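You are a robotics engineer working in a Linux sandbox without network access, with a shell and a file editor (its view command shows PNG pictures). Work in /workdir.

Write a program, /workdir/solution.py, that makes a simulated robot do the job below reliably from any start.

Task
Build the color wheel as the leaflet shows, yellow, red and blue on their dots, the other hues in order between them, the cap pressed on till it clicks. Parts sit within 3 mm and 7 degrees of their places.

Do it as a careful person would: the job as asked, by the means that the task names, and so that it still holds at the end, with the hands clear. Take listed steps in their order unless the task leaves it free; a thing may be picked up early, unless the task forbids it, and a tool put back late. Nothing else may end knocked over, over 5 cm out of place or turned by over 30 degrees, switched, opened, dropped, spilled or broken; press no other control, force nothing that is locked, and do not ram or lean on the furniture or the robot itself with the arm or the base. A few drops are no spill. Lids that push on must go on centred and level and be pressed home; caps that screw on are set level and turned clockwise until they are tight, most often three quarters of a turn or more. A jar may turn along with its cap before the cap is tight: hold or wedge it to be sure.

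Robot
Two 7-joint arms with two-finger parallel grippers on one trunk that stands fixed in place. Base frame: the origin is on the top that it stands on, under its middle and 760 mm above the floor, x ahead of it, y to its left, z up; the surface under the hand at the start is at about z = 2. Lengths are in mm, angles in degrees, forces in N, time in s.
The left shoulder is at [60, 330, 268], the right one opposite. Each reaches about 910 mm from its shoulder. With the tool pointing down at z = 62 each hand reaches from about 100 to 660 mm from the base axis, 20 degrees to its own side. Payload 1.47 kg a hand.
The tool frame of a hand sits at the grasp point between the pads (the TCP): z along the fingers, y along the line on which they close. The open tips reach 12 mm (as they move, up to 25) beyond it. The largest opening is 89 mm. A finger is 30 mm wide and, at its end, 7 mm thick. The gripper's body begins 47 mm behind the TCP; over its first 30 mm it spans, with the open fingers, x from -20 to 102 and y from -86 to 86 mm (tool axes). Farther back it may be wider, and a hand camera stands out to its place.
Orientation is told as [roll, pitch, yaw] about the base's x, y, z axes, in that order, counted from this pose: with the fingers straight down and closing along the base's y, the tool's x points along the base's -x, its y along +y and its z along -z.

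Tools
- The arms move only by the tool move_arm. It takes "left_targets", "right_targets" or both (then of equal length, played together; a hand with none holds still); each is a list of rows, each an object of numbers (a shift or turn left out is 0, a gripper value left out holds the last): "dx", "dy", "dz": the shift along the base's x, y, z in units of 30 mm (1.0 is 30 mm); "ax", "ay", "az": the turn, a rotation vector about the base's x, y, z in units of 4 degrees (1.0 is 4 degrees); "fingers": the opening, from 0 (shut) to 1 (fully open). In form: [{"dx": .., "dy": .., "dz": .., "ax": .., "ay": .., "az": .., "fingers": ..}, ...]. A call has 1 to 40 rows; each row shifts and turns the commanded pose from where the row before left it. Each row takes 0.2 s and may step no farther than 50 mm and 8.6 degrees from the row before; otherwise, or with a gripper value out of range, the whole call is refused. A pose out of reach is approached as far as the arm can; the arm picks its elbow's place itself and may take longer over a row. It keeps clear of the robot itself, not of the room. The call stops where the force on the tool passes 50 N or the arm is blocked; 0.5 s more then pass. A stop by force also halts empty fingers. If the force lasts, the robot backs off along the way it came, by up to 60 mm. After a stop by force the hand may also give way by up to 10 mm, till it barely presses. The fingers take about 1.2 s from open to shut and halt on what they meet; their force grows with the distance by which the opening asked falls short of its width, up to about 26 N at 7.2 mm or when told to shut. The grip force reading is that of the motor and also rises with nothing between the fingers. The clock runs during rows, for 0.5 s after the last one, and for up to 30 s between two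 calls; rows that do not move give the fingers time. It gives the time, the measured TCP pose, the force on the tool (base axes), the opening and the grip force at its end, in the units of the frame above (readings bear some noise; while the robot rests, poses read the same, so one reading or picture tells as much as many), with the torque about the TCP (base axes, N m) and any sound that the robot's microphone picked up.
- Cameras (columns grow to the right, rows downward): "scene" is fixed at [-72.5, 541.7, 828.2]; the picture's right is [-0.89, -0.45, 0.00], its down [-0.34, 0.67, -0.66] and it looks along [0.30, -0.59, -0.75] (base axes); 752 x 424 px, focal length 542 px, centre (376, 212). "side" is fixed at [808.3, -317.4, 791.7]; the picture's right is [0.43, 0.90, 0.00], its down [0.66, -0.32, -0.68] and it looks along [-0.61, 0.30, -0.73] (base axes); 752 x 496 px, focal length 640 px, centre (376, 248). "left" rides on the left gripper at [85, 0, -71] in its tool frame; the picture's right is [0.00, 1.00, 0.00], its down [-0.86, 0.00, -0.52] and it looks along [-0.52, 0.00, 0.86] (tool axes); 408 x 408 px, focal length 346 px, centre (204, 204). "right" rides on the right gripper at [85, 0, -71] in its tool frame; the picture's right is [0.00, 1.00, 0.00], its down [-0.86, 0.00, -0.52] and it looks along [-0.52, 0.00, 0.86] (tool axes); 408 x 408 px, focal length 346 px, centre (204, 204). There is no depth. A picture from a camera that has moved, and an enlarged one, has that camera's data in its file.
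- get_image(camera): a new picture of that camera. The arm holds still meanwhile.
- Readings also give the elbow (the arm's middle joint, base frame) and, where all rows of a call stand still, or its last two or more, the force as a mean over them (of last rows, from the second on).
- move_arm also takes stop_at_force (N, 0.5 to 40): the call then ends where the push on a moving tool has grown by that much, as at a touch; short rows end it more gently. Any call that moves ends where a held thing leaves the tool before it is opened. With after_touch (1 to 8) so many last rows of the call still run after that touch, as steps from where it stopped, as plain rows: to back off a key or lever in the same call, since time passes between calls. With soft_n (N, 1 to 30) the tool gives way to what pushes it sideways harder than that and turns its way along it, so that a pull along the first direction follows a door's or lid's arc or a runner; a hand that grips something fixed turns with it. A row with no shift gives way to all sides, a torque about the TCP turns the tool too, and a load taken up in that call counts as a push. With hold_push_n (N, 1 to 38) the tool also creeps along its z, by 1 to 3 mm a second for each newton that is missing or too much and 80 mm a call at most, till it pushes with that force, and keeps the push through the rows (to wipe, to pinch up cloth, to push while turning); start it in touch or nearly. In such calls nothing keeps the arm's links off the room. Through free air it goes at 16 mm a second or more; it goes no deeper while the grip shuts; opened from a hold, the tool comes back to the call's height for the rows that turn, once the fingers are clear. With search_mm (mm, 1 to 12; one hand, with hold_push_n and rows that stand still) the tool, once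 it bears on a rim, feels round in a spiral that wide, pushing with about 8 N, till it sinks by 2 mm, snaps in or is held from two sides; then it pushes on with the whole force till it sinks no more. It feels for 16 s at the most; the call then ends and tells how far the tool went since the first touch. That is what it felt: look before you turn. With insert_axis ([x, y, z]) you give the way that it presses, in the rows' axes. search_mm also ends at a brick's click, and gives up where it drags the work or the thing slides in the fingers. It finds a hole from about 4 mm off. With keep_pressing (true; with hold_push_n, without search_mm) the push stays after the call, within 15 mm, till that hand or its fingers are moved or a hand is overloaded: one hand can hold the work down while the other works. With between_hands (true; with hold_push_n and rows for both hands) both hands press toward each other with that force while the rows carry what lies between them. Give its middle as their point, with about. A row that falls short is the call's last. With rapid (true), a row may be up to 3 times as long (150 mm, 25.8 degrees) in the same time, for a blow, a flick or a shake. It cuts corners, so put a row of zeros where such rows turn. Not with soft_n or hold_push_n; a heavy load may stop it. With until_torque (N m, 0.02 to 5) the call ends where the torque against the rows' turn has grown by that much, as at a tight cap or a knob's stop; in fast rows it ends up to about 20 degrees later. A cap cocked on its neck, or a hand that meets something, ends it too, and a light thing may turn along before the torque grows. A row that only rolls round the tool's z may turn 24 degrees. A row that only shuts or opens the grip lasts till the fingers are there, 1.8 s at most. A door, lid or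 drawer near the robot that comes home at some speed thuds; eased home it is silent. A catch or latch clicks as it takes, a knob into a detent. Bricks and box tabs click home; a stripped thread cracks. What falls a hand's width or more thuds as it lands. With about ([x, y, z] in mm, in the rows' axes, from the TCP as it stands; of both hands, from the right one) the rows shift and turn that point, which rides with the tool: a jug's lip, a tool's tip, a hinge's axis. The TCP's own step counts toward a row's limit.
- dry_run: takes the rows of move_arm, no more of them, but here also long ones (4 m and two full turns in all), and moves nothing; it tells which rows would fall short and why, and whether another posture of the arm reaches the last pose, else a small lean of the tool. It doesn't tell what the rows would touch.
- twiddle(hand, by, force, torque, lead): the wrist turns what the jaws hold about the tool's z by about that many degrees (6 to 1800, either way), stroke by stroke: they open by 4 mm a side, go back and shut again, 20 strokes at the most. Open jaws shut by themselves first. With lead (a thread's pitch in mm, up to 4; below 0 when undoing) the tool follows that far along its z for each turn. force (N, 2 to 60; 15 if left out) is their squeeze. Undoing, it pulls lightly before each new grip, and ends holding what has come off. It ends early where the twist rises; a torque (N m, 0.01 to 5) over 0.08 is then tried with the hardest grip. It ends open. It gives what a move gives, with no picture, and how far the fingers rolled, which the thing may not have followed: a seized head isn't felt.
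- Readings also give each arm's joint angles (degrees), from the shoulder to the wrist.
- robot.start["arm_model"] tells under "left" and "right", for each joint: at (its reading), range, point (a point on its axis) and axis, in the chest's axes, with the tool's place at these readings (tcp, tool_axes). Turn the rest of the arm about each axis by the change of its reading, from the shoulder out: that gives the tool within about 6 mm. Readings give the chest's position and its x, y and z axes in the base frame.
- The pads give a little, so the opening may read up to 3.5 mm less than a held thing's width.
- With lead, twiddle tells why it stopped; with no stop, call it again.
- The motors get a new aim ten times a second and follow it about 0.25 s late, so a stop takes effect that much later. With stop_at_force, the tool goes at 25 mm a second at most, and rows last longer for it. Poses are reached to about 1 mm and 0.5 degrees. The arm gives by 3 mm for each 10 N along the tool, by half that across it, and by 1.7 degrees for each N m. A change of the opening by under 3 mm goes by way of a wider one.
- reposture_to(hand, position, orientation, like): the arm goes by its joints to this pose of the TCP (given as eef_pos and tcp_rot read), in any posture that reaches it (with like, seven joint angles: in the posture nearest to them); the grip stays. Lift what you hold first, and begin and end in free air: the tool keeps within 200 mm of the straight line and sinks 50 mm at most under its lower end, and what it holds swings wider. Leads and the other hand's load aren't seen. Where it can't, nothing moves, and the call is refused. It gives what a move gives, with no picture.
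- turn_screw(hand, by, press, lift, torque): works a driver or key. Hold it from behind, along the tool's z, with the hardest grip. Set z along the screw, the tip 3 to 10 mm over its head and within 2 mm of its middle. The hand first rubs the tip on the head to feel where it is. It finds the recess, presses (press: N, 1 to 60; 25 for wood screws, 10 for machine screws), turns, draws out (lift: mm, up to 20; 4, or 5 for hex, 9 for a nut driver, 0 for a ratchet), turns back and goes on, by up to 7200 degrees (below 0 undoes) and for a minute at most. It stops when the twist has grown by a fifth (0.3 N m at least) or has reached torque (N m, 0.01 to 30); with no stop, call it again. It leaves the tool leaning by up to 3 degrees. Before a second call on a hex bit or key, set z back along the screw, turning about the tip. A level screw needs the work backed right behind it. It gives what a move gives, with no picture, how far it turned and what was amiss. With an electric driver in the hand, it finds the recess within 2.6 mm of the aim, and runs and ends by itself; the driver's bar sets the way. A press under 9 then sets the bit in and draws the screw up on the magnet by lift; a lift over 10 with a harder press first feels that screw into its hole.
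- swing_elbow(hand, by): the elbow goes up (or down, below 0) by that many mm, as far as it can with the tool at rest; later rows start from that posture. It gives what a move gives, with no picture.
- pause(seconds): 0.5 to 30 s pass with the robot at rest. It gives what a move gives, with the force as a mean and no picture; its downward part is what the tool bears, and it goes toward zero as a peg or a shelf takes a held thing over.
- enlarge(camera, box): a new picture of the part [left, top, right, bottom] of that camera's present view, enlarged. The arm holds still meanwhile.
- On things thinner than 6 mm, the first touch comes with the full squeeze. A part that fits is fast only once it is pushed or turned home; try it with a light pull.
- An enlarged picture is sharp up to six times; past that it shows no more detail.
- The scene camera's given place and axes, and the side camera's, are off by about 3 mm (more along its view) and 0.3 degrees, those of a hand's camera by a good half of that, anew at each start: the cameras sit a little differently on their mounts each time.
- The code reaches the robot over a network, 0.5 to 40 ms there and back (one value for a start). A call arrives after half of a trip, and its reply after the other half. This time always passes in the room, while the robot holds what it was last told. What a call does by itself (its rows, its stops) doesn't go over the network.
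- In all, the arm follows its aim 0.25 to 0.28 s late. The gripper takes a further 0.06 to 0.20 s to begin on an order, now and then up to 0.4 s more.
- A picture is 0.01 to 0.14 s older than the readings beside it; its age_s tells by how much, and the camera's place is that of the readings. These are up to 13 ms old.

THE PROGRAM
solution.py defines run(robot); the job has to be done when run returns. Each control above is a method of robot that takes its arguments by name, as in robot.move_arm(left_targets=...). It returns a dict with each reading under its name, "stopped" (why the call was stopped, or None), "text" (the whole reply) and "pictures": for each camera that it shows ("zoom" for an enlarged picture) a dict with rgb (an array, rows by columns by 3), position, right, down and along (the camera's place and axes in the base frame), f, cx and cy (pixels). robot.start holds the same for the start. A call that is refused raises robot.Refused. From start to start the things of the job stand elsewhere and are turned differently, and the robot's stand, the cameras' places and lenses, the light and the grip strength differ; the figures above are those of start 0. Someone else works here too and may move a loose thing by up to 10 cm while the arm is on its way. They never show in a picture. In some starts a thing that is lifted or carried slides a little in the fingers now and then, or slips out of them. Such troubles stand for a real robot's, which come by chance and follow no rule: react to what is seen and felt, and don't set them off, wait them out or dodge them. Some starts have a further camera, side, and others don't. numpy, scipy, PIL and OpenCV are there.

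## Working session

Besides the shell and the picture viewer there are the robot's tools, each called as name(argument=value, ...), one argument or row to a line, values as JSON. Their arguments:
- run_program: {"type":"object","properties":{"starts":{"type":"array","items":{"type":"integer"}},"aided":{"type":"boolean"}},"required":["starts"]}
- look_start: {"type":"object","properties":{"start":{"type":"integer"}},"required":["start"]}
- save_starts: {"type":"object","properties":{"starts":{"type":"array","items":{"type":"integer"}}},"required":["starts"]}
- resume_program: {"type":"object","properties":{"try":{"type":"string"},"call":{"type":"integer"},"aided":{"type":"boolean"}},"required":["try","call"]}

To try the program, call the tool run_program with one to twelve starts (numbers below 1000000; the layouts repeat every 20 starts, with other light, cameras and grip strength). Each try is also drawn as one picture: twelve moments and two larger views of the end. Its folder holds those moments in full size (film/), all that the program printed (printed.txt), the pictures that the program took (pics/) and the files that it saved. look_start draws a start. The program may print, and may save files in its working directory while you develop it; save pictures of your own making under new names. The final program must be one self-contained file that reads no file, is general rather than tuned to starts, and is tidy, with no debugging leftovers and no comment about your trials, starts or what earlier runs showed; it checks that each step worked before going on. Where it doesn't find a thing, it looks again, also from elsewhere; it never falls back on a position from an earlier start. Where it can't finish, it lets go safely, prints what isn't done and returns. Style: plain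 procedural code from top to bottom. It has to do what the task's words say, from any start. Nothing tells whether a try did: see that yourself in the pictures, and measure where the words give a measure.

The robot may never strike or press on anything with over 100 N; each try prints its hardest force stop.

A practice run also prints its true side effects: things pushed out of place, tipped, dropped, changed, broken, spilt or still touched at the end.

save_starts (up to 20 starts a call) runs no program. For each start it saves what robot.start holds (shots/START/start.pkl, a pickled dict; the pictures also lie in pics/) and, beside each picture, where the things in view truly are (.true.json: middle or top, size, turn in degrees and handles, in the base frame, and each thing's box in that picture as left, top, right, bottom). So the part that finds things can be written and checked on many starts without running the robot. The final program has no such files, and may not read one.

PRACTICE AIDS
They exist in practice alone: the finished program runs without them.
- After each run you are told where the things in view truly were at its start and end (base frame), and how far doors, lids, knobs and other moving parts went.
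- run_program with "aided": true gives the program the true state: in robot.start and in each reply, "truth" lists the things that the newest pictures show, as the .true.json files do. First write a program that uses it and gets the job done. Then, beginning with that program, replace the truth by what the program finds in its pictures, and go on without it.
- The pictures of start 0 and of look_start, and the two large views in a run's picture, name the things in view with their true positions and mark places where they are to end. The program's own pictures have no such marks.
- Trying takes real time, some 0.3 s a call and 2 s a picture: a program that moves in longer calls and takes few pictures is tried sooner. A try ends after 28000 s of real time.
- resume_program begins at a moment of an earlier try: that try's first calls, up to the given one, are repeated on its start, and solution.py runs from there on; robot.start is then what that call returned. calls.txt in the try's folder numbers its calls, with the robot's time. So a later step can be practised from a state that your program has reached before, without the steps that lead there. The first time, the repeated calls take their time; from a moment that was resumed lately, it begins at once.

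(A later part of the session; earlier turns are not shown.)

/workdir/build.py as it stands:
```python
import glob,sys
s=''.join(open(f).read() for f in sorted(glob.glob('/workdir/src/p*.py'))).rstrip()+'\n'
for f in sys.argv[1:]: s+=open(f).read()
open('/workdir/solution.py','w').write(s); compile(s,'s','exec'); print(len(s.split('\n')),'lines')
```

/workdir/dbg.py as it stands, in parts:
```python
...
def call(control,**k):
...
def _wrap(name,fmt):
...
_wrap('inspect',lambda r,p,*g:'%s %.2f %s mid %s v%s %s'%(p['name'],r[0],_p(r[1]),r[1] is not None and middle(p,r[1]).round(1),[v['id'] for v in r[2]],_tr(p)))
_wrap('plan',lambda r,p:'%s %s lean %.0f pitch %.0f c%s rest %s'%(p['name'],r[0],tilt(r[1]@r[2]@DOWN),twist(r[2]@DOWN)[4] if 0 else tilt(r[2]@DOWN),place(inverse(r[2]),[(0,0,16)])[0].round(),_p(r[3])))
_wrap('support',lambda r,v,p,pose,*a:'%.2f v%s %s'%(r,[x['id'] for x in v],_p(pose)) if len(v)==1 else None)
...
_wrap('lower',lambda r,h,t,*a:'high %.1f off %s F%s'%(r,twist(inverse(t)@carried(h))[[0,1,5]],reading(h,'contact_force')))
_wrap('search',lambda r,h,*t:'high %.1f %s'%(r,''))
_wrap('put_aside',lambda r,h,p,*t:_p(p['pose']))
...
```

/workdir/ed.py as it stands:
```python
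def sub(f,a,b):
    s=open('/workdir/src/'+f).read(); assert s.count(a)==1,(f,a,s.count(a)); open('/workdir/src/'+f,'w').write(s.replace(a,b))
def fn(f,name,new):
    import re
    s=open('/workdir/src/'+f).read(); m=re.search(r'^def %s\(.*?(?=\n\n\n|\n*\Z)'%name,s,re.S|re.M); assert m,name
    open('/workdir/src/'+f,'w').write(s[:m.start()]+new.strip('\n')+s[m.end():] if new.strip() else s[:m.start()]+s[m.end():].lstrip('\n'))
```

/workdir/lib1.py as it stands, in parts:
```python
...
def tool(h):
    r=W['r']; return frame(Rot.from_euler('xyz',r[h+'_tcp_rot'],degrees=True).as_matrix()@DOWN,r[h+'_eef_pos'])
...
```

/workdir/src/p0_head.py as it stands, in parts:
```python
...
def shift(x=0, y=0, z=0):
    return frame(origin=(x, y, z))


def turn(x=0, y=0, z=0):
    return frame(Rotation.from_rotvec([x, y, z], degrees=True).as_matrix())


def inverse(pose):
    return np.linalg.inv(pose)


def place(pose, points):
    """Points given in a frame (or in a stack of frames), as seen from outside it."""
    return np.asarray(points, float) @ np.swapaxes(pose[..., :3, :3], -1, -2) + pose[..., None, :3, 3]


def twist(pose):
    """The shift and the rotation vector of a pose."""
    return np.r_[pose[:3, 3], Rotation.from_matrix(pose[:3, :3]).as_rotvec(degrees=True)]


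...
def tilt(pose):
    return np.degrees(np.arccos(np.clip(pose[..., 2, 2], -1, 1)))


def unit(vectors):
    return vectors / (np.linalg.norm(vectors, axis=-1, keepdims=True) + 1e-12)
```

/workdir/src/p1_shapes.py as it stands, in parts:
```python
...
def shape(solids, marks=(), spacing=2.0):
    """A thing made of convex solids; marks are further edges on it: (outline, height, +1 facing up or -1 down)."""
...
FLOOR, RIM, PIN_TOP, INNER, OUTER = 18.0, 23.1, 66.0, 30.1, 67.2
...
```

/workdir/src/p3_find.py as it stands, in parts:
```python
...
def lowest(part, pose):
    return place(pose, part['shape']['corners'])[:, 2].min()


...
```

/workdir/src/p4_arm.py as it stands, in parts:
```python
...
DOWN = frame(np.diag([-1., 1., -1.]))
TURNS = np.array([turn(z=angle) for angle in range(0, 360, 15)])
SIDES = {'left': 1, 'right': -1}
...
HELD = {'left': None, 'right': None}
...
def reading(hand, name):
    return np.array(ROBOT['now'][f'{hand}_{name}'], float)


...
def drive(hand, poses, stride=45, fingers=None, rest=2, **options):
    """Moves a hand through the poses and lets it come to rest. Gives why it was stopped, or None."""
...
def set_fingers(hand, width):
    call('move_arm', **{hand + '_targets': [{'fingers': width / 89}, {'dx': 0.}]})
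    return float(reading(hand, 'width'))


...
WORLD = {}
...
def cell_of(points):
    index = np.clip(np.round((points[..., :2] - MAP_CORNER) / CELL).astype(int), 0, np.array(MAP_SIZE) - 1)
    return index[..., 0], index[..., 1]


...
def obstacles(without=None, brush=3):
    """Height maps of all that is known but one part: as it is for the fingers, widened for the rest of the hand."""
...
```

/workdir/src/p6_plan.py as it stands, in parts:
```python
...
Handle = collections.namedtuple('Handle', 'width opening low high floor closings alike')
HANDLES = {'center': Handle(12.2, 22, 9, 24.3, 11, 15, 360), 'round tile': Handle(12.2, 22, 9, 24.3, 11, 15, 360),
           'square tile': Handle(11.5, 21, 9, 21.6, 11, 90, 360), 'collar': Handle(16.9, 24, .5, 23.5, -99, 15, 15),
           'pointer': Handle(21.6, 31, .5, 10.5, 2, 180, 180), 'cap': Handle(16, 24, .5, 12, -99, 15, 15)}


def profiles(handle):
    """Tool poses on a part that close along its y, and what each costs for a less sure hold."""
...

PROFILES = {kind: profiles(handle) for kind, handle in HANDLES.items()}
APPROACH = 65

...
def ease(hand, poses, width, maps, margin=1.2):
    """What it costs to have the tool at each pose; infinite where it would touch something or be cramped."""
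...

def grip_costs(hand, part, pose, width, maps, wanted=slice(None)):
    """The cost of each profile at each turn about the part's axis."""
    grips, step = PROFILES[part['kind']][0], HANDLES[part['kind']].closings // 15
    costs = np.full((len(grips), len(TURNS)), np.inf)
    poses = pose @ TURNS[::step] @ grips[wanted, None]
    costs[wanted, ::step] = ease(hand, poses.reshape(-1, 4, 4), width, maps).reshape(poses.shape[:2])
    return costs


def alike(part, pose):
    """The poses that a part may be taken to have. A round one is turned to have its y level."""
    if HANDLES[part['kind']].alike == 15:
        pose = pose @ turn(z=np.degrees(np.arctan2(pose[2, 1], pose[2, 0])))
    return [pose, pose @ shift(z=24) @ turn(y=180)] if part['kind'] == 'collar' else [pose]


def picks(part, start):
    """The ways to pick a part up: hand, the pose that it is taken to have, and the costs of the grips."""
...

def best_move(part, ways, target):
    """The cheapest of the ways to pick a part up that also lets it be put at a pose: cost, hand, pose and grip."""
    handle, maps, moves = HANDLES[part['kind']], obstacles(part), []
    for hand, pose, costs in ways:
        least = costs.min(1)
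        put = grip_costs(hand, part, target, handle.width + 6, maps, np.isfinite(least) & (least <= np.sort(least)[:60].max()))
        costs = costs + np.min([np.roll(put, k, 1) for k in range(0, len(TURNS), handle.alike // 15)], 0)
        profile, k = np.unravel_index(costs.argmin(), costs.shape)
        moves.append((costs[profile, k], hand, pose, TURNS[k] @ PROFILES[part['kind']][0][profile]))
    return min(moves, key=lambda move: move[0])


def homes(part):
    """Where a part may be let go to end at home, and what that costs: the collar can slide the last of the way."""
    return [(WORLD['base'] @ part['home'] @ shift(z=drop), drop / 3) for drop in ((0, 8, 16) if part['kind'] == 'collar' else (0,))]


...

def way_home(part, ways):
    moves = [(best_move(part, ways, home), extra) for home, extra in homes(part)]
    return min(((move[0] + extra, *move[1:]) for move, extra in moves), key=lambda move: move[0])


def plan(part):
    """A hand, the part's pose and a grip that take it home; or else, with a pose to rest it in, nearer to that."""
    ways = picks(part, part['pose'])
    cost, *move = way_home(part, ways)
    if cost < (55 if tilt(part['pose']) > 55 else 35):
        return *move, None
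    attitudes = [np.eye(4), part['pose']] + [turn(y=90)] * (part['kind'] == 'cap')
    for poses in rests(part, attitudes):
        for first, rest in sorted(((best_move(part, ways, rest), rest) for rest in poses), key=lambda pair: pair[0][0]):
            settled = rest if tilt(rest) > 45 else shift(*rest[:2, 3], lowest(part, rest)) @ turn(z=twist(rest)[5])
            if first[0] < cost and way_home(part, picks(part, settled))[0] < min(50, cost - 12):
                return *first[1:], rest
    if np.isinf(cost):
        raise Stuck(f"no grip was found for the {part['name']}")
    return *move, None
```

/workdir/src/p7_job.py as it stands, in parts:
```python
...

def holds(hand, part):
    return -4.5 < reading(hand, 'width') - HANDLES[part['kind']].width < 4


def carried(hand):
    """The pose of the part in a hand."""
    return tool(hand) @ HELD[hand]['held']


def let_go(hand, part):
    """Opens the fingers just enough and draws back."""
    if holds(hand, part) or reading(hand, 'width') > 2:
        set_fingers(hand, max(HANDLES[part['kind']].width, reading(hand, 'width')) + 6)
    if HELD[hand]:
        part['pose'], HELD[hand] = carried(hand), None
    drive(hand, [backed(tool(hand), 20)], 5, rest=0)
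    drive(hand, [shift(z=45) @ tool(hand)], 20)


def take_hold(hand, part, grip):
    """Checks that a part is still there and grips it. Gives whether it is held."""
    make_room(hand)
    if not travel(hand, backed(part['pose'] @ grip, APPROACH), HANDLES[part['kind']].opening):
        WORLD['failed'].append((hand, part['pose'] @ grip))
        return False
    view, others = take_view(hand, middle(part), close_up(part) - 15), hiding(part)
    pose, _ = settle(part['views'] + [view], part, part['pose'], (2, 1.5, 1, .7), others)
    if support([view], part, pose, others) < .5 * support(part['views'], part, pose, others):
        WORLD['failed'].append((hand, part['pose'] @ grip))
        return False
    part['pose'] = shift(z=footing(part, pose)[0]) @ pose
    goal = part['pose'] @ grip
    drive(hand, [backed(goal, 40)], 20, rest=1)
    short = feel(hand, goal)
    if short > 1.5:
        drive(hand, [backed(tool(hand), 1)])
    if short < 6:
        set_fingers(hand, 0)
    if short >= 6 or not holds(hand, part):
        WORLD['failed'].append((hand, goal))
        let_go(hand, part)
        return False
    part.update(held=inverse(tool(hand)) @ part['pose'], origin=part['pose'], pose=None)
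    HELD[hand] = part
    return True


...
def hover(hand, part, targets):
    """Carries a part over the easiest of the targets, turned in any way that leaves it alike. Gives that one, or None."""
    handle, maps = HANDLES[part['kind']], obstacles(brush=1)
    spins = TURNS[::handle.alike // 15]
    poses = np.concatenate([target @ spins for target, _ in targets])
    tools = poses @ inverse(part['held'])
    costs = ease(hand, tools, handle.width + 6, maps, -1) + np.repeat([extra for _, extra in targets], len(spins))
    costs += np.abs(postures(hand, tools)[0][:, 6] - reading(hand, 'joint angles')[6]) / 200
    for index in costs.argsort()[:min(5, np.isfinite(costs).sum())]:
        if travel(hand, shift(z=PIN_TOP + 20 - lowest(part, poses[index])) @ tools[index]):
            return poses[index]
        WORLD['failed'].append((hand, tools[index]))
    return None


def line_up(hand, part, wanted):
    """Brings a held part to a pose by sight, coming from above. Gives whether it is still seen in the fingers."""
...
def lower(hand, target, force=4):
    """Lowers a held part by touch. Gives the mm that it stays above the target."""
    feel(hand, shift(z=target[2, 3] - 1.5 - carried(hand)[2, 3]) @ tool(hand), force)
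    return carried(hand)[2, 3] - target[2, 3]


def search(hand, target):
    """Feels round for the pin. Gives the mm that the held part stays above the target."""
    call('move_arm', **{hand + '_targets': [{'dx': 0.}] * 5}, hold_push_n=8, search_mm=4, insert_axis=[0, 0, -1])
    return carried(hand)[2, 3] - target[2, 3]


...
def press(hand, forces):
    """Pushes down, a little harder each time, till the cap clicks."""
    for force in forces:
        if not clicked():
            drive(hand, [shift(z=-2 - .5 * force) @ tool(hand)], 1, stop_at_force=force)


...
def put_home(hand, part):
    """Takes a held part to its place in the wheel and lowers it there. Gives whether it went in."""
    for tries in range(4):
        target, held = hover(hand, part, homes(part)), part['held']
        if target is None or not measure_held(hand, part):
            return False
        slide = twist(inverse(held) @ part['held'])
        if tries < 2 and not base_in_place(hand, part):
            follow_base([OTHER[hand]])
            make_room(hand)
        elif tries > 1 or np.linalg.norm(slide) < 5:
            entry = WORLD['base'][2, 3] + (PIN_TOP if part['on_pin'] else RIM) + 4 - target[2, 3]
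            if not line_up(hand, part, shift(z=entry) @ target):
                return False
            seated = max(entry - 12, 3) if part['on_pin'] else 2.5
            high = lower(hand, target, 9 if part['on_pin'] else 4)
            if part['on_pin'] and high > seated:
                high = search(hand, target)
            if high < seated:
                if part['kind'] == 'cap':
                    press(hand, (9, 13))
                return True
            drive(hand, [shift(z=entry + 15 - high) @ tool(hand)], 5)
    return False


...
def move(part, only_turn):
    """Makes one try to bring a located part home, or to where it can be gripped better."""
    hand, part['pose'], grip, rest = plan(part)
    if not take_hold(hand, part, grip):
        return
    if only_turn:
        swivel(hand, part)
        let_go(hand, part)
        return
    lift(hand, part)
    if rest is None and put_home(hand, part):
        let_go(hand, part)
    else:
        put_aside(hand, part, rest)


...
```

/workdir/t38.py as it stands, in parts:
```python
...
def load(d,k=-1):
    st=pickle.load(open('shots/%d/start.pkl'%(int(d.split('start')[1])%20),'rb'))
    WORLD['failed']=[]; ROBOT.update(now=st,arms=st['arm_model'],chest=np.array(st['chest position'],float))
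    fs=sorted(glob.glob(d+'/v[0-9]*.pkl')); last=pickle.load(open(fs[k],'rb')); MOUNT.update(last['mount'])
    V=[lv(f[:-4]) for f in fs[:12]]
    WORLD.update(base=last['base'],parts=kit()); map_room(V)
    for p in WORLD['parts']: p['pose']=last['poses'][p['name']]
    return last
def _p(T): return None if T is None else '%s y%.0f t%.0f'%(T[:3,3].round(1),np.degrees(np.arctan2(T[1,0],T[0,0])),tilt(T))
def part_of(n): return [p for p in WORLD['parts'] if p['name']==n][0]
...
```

```bash
cd /workdir; cat ed.py; cat > e1.py <<'E'
from ed import *
f='src/p6_plan.py'
sub(f,"""           'pointer': Handle(21.6, 31, .5, 10.5, 2, 180, 180), 'cap': Handle(16, 24, .5, 12, -99, 15, 15)}
""","""           'pointer': Handle(21.6, 31, .5, 10.5, 2, 180, 180), 'cap': Handle(16, 24, .5, 12, -99, 15, 15),
           'tile plate': Handle(32, 52, .5, 8.4, -99, 90, 360), 'center plate': Handle(37.5, 50, .5, 8.4, -99, 180, 360)}
# A part whose knob is hard to get at can be taken by either end of its plate, and set down in a better place.
PLATES = {'center': 'center plate', 'round tile': 'tile plate', 'square tile': 'tile plate'}
""")
sub(f,"""PROFILES = {kind: profiles(handle) for kind, handle in HANDLES.items()}
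""","""def at_both_ends(grips, costs):
    return np.concatenate([turn(z=90) @ shift(x=end) @ grips for end in (-8, 8)]), np.tile(costs + 6, 2)


PROFILES = {name: at_both_ends(*profiles(handle)) if name in PLATES.values() else profiles(handle) for name, handle in HANDLES.items()}
""")
fn(f,'grip_costs','''def grip_costs(hand, handle, pose, width, maps, wanted=slice(None)):
    """The cost of each of a handle's profiles at each turn about the part's axis."""
    grips, step = PROFILES[handle][0], HANDLES[handle].closings // 15
    costs = np.full((len(grips), len(TURNS)), np.inf)
    poses = pose @ TURNS[::step] @ grips[wanted, None]
    costs[wanted, ::step] = ease(hand, poses.reshape(-1, 4, 4), width, maps).reshape(poses.shape[:2])
    return costs
''')
fn(f,'picks','''def picks(part, start, handle):
    """The ways to pick a part up by a handle: hand, the pose that it is taken to have, handle, and the costs of the grips."""
    maps, poses = obstacles(part), alike(part, start)
    if HANDLES[handle].alike == 15 and tilt(start) > 45:
        poses += [pose @ turn(z=7.5) for pose in poses]
    return [(hand, pose, handle, grip_costs(hand, handle, pose, HANDLES[handle].opening, maps) + PROFILES[handle][1][:, None])
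            for hand, pose in itertools.product(SIDES, poses)]
''')
fn(f,'best_move','''def best_move(part, ways, target):
    """The cheapest of the ways to pick a part up that also lets it be put at a pose: cost, hand, pose, handle and grip."""
    maps, moves = obstacles(part), []
    for hand, pose, handle, costs in ways:
        least = costs.min(1)
        cheap = np.isfinite(least) & (least <= np.sort(least)[:60].max())
        put = grip_costs(hand, handle, target, HANDLES[handle].width + 6, maps, cheap)
        costs = costs + np.min([np.roll(put, k, 1) for k in range(0, len(TURNS), HANDLES[handle].alike // 15)], 0)
        profile, k = np.unravel_index(costs.argmin(), costs.shape)
        moves.append((costs[profile, k], hand, pose, handle, TURNS[k] @ PROFILES[handle][0][profile]))
    return min(moves, key=lambda move: move[0])
''')
fn(f,'way_home','''def way_home(part, ways):
    moves = [(best_move(part, ways, home), extra) for home, extra in homes(part)]
    return min(((move[0] + extra, *move[1:]) for move, extra in moves), key=lambda move: move[0])
''')
sub(f,'''    """A hand, the part's pose and a grip that take it home; or else, with a pose to rest it in, nearer to that."""
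    ways = picks(part, part['pose'])
''','''    """A hand, the part's pose, a handle and a grip that take it home; or else, with a pose to rest it in, nearer to that."""
    ways = picks(part, part['pose'], part['kind'])
''')
sub(f,"""    attitudes = [np.eye(4), part['pose']]""","""    if part['kind'] in PLATES:
        ways += picks(part, part['pose'], PLATES[part['kind']])
    attitudes = [np.eye(4), part['pose']]""")
sub(f,"picks(part, settled))","picks(part, settled, part['kind']))")
f='src/p7_job.py'
fn(f,'holds','''def holds(hand, part):
    handle = HANDLES[part['handle']]
    return abs(reading(hand, 'width') - handle.width) < (handle.opening - handle.width + 1) / 2
''')
sub(f,"set_fingers(hand, max(HANDLES[part['kind']].width,","set_fingers(hand, max(HANDLES[part['handle']].width,")
sub(f,"APPROACH), HANDLES[part['kind']].opening)","APPROACH), HANDLES[part['handle']].opening)")
sub(f,"handle, maps = HANDLES[part['kind']], obstacles(brush=1)","handle, maps = HANDLES[part['handle']], obstacles(brush=1)")
sub(f,"hand, part['pose'], grip, rest = plan(part)","hand, part['pose'], part['handle'], grip, rest = plan(part)")
sub(f,'''def search(hand, target):
    """Feels round for the pin. Gives the mm that the held part stays above the target."""
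    call('move_arm', **{hand + '_targets': [{'dx': 0.}] * 5}, hold_push_n=8, search_mm=4, insert_axis=[0, 0, -1])
    return carried(hand)[2, 3] - target[2, 3]
''','''def into_pocket(hand, target):
    """Lowers a held part into its pocket, lifting it a little and aiming anew where it meets a wall. Gives whether it is in."""
    for _ in range(7):
        high = lower(hand, target)
        if high < 2 or not holds(hand, HELD[hand]):
            break
        drive(hand, [shift(z=2.5) @ tool(hand), shift(z=high + 3.5) @ target @ inverse(HELD[hand]['held'])], 2, rest=1)
    return high < 2


def onto_pin(hand, target):
    """Lowers a held part over the pin, feeling round for its tip if need be. Gives whether it is on."""
    seated = max(WORLD['base'][2, 3] + PIN_TOP - 8 - target[2, 3], 3)
    if lower(hand, target, 9) > seated:
        call('move_arm', **{hand + '_targets': [{'dx': 0.}] * 5}, hold_push_n=8, search_mm=4, insert_axis=[0, 0, -1])
    return carried(hand)[2, 3] - target[2, 3] < seated
''')
sub(f,"""            entry = WORLD['base'][2, 3] + (PIN_TOP if part['on_pin'] else RIM) + 4 - target[2, 3]
            if not line_up(hand, part, shift(z=entry) @ target):
                return False
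            seated = max(entry - 12, 3) if part['on_pin'] else 2.5
            high = lower(hand, target, 9 if part['on_pin'] else 4)
            if part['on_pin'] and high > seated:
                high = search(hand, target)
            if high < seated:
                if part['kind'] == 'cap':
                    press(hand, (9, 13))
                return True
            drive(hand, [shift(z=entry + 15 - high) @ tool(hand)], 5)
""","""            entry = WORLD['base'][2, 3] + (PIN_TOP if part['on_pin'] else RIM) + 4
            if not line_up(hand, part, shift(z=entry - target[2, 3]) @ target):
                return False
            if (onto_pin if part['on_pin'] else into_pocket)(hand, target):
                if part['kind'] == 'cap':
                    press(hand, (9, 13))
                return True
            drive(hand, [shift(z=entry + 15 - carried(hand)[2, 3]) @ tool(hand)], 5)
""")
f='dbg.py'
sub(f,"""_wrap('plan',lambda r,p:'%s %s lean %.0f pitch %.0f c%s rest %s'%(p['name'],r[0],tilt(r[1]@r[2]@DOWN),twist(r[2]@DOWN)[4] if 0 else tilt(r[2]@DOWN),place(inverse(r[2]),[(0,0,16)])[0].round(),_p(r[3])))""",
"""_wrap('plan',lambda r,p:'%s %s %s lean %.0f pitch %.0f c%s rest %s'%(p['name'],r[0],'PLATE'*(r[2]!=p['kind']),tilt(r[1]@r[3]@DOWN),tilt(r[3]@DOWN),place(inverse(r[3]),[(0,0,16)])[0].round(),_p(r[4])))""")
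sub(f,"_wrap('search',lambda r,h,*t:'high %.1f %s'%(r,''))","_wrap('onto_pin',lambda r,h,t:'%s high %.1f'%(r,carried(h)[2,3]-t[2,3]))\n_wrap('into_pocket',lambda r,h,t:None if r else 'False')")
E
python e1.py; cat >> t38.py <<'E'
E
sed -i 's/for hand,pose,c in picks(p,p\[.pose.\]): print(hand,np.isfinite(c).sum(),c.min())/for hand,pose,h,c in picks(p,p["pose"],"tile plate"): print(hand,np.isfinite(c).sum(),c.min())\n    t=time.time(); r=plan(p); T=r[1]@r[3]; print(r[0],r[2],tilt(T@DOWN),T.round(2),r[3].round(1),column_gap(r[0],T[None]),postures(r[0],T[None]),_p(r[4]),time.time()-t)/; s/; diag(p,p\[.pose.\],8)//' t38.py; OMP_NUM_THREADS=1 python t38.py
```

```text
def sub(f,a,b):
    s=open('/workdir/src/'+f).read(); assert s.count(a)==1,(f,a,s.count(a)); open('/workdir/src/'+f,'w').write(s.replace(a,b))
def fn(f,name,new):
    import re
    s=open('/workdir/src/'+f).read(); m=re.search(r'^def %s\(.*?(?=\n\n\n|\n*\Z)'%name,s,re.S|re.M); assert m,name
    open('/workdir/src/'+f,'w').write(s[:m.start()]+new.strip('\n')+s[m.end():] if new.strip() else s[:m.start()]+s[m.end():].lstrip('\n'))
[171.  329.9   8.8] y2 t29 [-0.48  0.01  0.88] [array([ 60. , 330.1, 268. ]), array([  60. , -329.9,  268. ])] ['[267.  293.5  10. ] y-0 t0', '[ 267.3 -273.1   10. ] y0 t0']Traceback (most recent call last):
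  File "/workdir/e1.py", line 3, in <module>
    sub(f,"""           'pointer': Handle(21.6, 31, .5, 10.5, 2, 180, 180), 'cap': Handle(16, 24, .5, 12, -99, 15, 15)}
    ~~~^^^^^^^^^^^^^^^^^^^^^^^^^^^^^^^^^^^^^^^^^^^^^^^^^^^^^^^^^^^^^^^^^^^^^^^^^^^^^^^^^^^^^^^^^^^^^^^^^^^^^^^^^^^^^^^^
    ""","""           'pointer': Handle(21.6, 31, .5, 10.5, 2, 180, 180), 'cap': Handle(16, 24, .5, 12, -99, 15, 15),
    ^^^^^^^^^^^^^^^^^^^^^^^^^^^^^^^^^^^^^^^^^^^^^^^^^^^^^^^^^^^^^^^^^^^^^^^^^^^^^^^^^^^^^^^^^^^^^^^^^^^^^^^^^^^^^^^^^
    ...<2 lines>...
    PLATES = {'center': 'center plate', 'round tile': 'tile plate', 'square tile': 'tile plate'}
    ^^^^^^^^^^^^^^^^^^^^^^^^^^^^^^^^^^^^^^^^^^^^^^^^^^^^^^^^^^^^^^^^^^^^^^^^^^^^^^^^^^^^^^^^^^^^
    """)
    ^^^^
  File "/workdir/ed.py", line 2, in sub
    s=open('/workdir/src/'+f).read(); assert s.count(a)==1,(f,a,s.count(a)); open('/workdir/src/'+f,'w').write(s.replace(a,b))
      ~~~~^^^^^^^^^^^^^^^^^^^
FileNotFoundError: [Errno 2] No such file or directory: '/workdir/src/src/p6_plan.py'
Traceback (most recent call last):
  File "/workdir/t38.py", line 22, in <module>
    for hand,pose,h,c in picks(p,p["pose"],"tile plate"): print(hand,np.isfinite(c).sum(),c.min())
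                         ~~~~~^^^^^^^^^^^^^^^^^^^^^^^^^^
TypeError: picks() takes 2 positional arguments but 3 were given
```

```bash
cd /workdir; sed -i "s#f='src/#f='#; s#f='dbg.py'#f='../dbg.py'#" e1.py; python e1.py;  OMP_NUM_THREADS=1 python t38.py
```

```text
[171.  329.9   8.8] y2 t29 [-0.48  0.01  0.88] [array([ 60. , 330.1, 268. ]), array([  60. , -329.9,  268. ])] ['[267.  293.5  10. ] y-0 t0', '[ 267.3 -273.1   10. ] y0 t0']
left 2 22.657445442376023
right 0 inf
left tile plate 31.48113954291813 [[  0.85   0.03  -0.52 177.81]
 [  0.01  -1.    -0.04 330.96]
 [ -0.52   0.03  -0.85  41.69]
 [  0.     0.     0.     1.  ]] [[ 0.5 -0.  -0.9 21.7]
 [-0.  -1.   0.  -0. ]
 [-0.9  0.  -0.5 25.7]
 [ 0.   0.   0.   1. ]] [14.24] (array([[ -2.09, -18.22,   0.  , 171.45,   1.17,  58.25,  -1.98]]), array([8.55])) [245.6 120.2   8.8] y-43 t29 2.4863481521606445
```

```bash
cd /workdir; cat > e2.py <<'E'
from ed import *
sub('p6_plan.py',"""    if part['kind'] in PLATES:
        ways += picks(part, part['pose'], PLATES[part['kind']])
    attitudes = [np.eye(4), part['pose']] + [turn(y=90)] * (part['kind'] == 'cap')
""","""    attitudes = [np.eye(4), part['pose']] + [turn(y=90)] * (part['kind'] == 'cap')
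    if part['kind'] in PLATES:
        ways += picks(part, part['pose'], PLATES[part['kind']])
        attitudes += [turn(*35 * unit(np.cross(part['pose'][2, :3], (0, 0, 1))))] * (tilt(part['pose']) > 55)
""")
E
python e2.py; cat > t42.py <<'E'
from t38 import *
load('runs/022_start7')
rng=np.random.default_rng(int(sys.argv[1]))
for name in ('orange tile','lime tile','red center piece'):
  p=part_of(name); keep=p['pose']
  for att in (turn(y=119),turn(y=-119),turn(y=90),turn(x=119)@turn(z=15),turn(y=180)):
    for k in range(2):
        while True:
            x,y=rng.uniform(170,340),rng.uniform(-200,220); T=shift(x,y)@turn(z=rng.uniform(0,360))@att
            H=obstacles(p)[0][cell_of(place(T,p['shape']['corners']))]
            if H.max()==H.min()<11: break
        p['pose']=shift(z=H.max()-lowest(p,T))@T; t=time.time()
        try: r=plan(p); print(name,_p(p['pose']),r[0],r[2],'lean %.0f'%tilt(r[1]@r[3]@DOWN),_p(r[4]),'%.1fs'%(time.time()-t))
        except Stuck: print(name,_p(p['pose']),'STUCK %.1fs'%(time.time()-t))
  p['pose']=keep
E
sed -i 's/\* (tilt(part\[.pose.\]) > 55)$/* bool(tilt(part['"'pose'"']) > 55)/' src/p6_plan.py; OMP_NUM_THREADS=1 timeout 550 python t42.py 1
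```

```text
Traceback (most recent call last):
  File "/workdir/t42.py", line 13, in <module>
    try: r=plan(p); print(name,_p(p['pose']),r[0],r[2],'lean %.0f'%tilt(r[1]@r[3]@DOWN),_p(r[4]),'%.1fs'%(time.time()-t))
           ~~~~^^^
  File "solution", line 1273, in plan
dev.Stuck: no grip was found for the orange tile

During handling of the above exception, another exception occurred:

Traceback (most recent call last):
  File "/workdir/t42.py", line 14, in <module>
    except Stuck: print(name,_p(p['pose']),'STUCK %.1fs'%(time.time()-t))
                             ^^
NameError: name '_p' is not defined. Did you mean: 'np'?
```

```bash
cd /workdir; sed -i '1a from t38 import _p' t42.py; OMP_NUM_THREADS=1 timeout 550 python t42.py 1
```

```text
orange tile [257.  199.2  27.1] y-128 t119 STUCK 26.0s
orange tile [174.7 116.5  18.9] y14 t119 STUCK 24.2s
orange tile [226.1 131.1  18.9] y-71 t119 STUCK 15.7s
orange tile [333.5 104.4  18.9] y15 t119 STUCK 14.5s
orange tile [195.1 144.2  16.7] y-114 t90 left round tile lean 15 [246.6 129.6   9.8] y-135 t35 5.3s
orange tile [ 303.8 -119.5   16.7] y-71 t90 left tile plate lean 30 [246.6 129.6   9.8] y-135 t35 4.9s
orange tile [ 216.6 -197.    27.6] y-135 t119 STUCK 13.8s
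orange tile [292.4 150.9  19.4] y94 t119 STUCK 14.3s
orange tile [174.2  82.9  26.8] y151 t180 STUCK 14.3s
orange tile [211.7 122.8  26.8] y-104 t180 STUCK 14.6s
lime tile [ 311.3 -173.7   27.1] y117 t119 STUCK 13.5s
lime tile [188.   65.9  18.9] y-43 t119 STUCK 14.5s
lime tile [317.4  65.5  18.9] y112 t119 STUCK 8.0s
lime tile [339.3 -97.8  18.9] y-88 t119 STUCK 7.6s
lime tile [269.7 152.7  16.7] y-98 t90 left square tile lean 15 [246.  129.    9.8] y-135 t35 4.7s
lime tile [335.2 125.4  16.7] y-75 t90 STUCK 7.6s
lime tile [256.  129.7  19.4] y99 t119 STUCK 13.7s
lime tile [276.3  91.3  19.4] y-180 t119 STUCK 13.8s
lime tile [204.2 215.1  32.3] y93 t180 STUCK 13.9s
lime tile [253.9 208.1  32.3] y-77 t180 STUCK 15.0s
red center piece [273.  138.5  22. ] y47 t119 STUCK 8.0s
red center piece [231.7 119.5  22. ] y-170 t119 STUCK 7.5s
red center piece [235.9 132.5  22.3] y38 t119 STUCK 7.7s
red center piece [316.4 107.6  22.3] y37 t119 STUCK 7.8s
red center piece [218.9 128.8  20.3] y90 t90 right center lean 0 [140.7 111.   11.8] y180 t35 5.0s
red center piece [ 175.8 -121.5   20.3] y-117 t90 STUCK 15.4s
red center piece [ 267.  -133.4   41.6] y-25 t119 STUCK 12.8s
red center piece [ 177.8 -126.6   41.6] y62 t119 right center lean 29 [140.4 109.1  24.5] y-93 t35 4.7s
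red center piece [332.2 134.5  26.8] y62 t180 STUCK 12.0s
red center piece [333.7 116.4  26.8] y-58 t180 STUCK 12.9s
```

```bash
cd /workdir; sed -i 's/turn(\*35 \* unit/turn(*45 * unit/; s/settled = rest if tilt(rest) > 45/settled = rest if tilt(rest) > 55/' src/p6_plan.py; sed -i 's/,turn(y=180))/)/' t42.py; OMP_NUM_THREADS=1 timeout 550 python t42.py 1
```

```text
orange tile [257.  199.2  27.1] y-128 t119 left tile plate lean 29 [247.7 130.7  11.7] y-135 t45 5.0s
orange tile [174.7 116.5  18.9] y14 t119 STUCK 14.4s
orange tile [226.1 131.1  18.9] y-71 t119 STUCK 14.7s
orange tile [333.5 104.4  18.9] y15 t119 STUCK 14.1s
orange tile [195.1 144.2  16.7] y-114 t90 left round tile lean 15 [247.7 118.3  11.7] y135 t45 6.1s
orange tile [ 303.8 -119.5   16.7] y-71 t90 left tile plate lean 15 [247.7 130.7  11.7] y-135 t45 5.0s
orange tile [ 216.6 -197.    27.6] y-135 t119 STUCK 14.3s
orange tile [292.4 150.9  19.4] y94 t119 STUCK 15.4s
lime tile [ 333.8 -136.8   18.9] y-6 t119 right tile plate lean 29 [247.1 130.1  11.7] y-135 t45 4.9s
lime tile [174.2  82.9  18.9] y151 t119 STUCK 14.9s
lime tile [211.7 122.8  18.9] y-104 t119 STUCK 14.9s
lime tile [ 287.5 -125.    18.9] y-37 t119 left tile plate lean 29 [259.9 217.9  19.9] y-135 t45 14.3s
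lime tile [188.   65.9  16.7] y137 t90 right square tile lean 0 [247.1 118.9  11.7] y135 t45 5.7s
lime tile [317.4  65.5  16.7] y-68 t90 STUCK 8.7s
lime tile [339.3 -97.8  19.4] y85 t119 STUCK 14.3s
lime tile [269.7 152.7  19.4] y-106 t119 STUCK 15.3s
red center piece [256.  129.7  22. ] y-74 t119 STUCK 9.1s
red center piece [253.9 208.1  30.2] y-77 t119 STUCK 8.6s
red center piece [273.  138.5  22.3] y47 t119 STUCK 7.8s
red center piece [231.7 119.5  22.3] y-170 t119 STUCK 8.0s
red center piece [235.9 132.5  20.3] y-142 t90 left center lean 15 [139.7 104.8  14.2] y135 t45 4.8s
red center piece [316.4 107.6  20.3] y-143 t90 left center lean 15 [139.7 104.8  14.2] y135 t45 5.5s
red center piece [218.9 128.8  41.6] y83 t119 left center lean 32 [131.2 102.5  30. ] y176 t45 4.6s
red center piece [ 175.8 -121.5   41.6] y-125 t119 STUCK 13.3s
```

```bash
cd /workdir; python build.py dbg.py; df -h /workdir | tail -1; du -sh runs
```

```text
1640 lines
/dev/vda        252G  3.7G   78G   5% /
2.1G	runs
```

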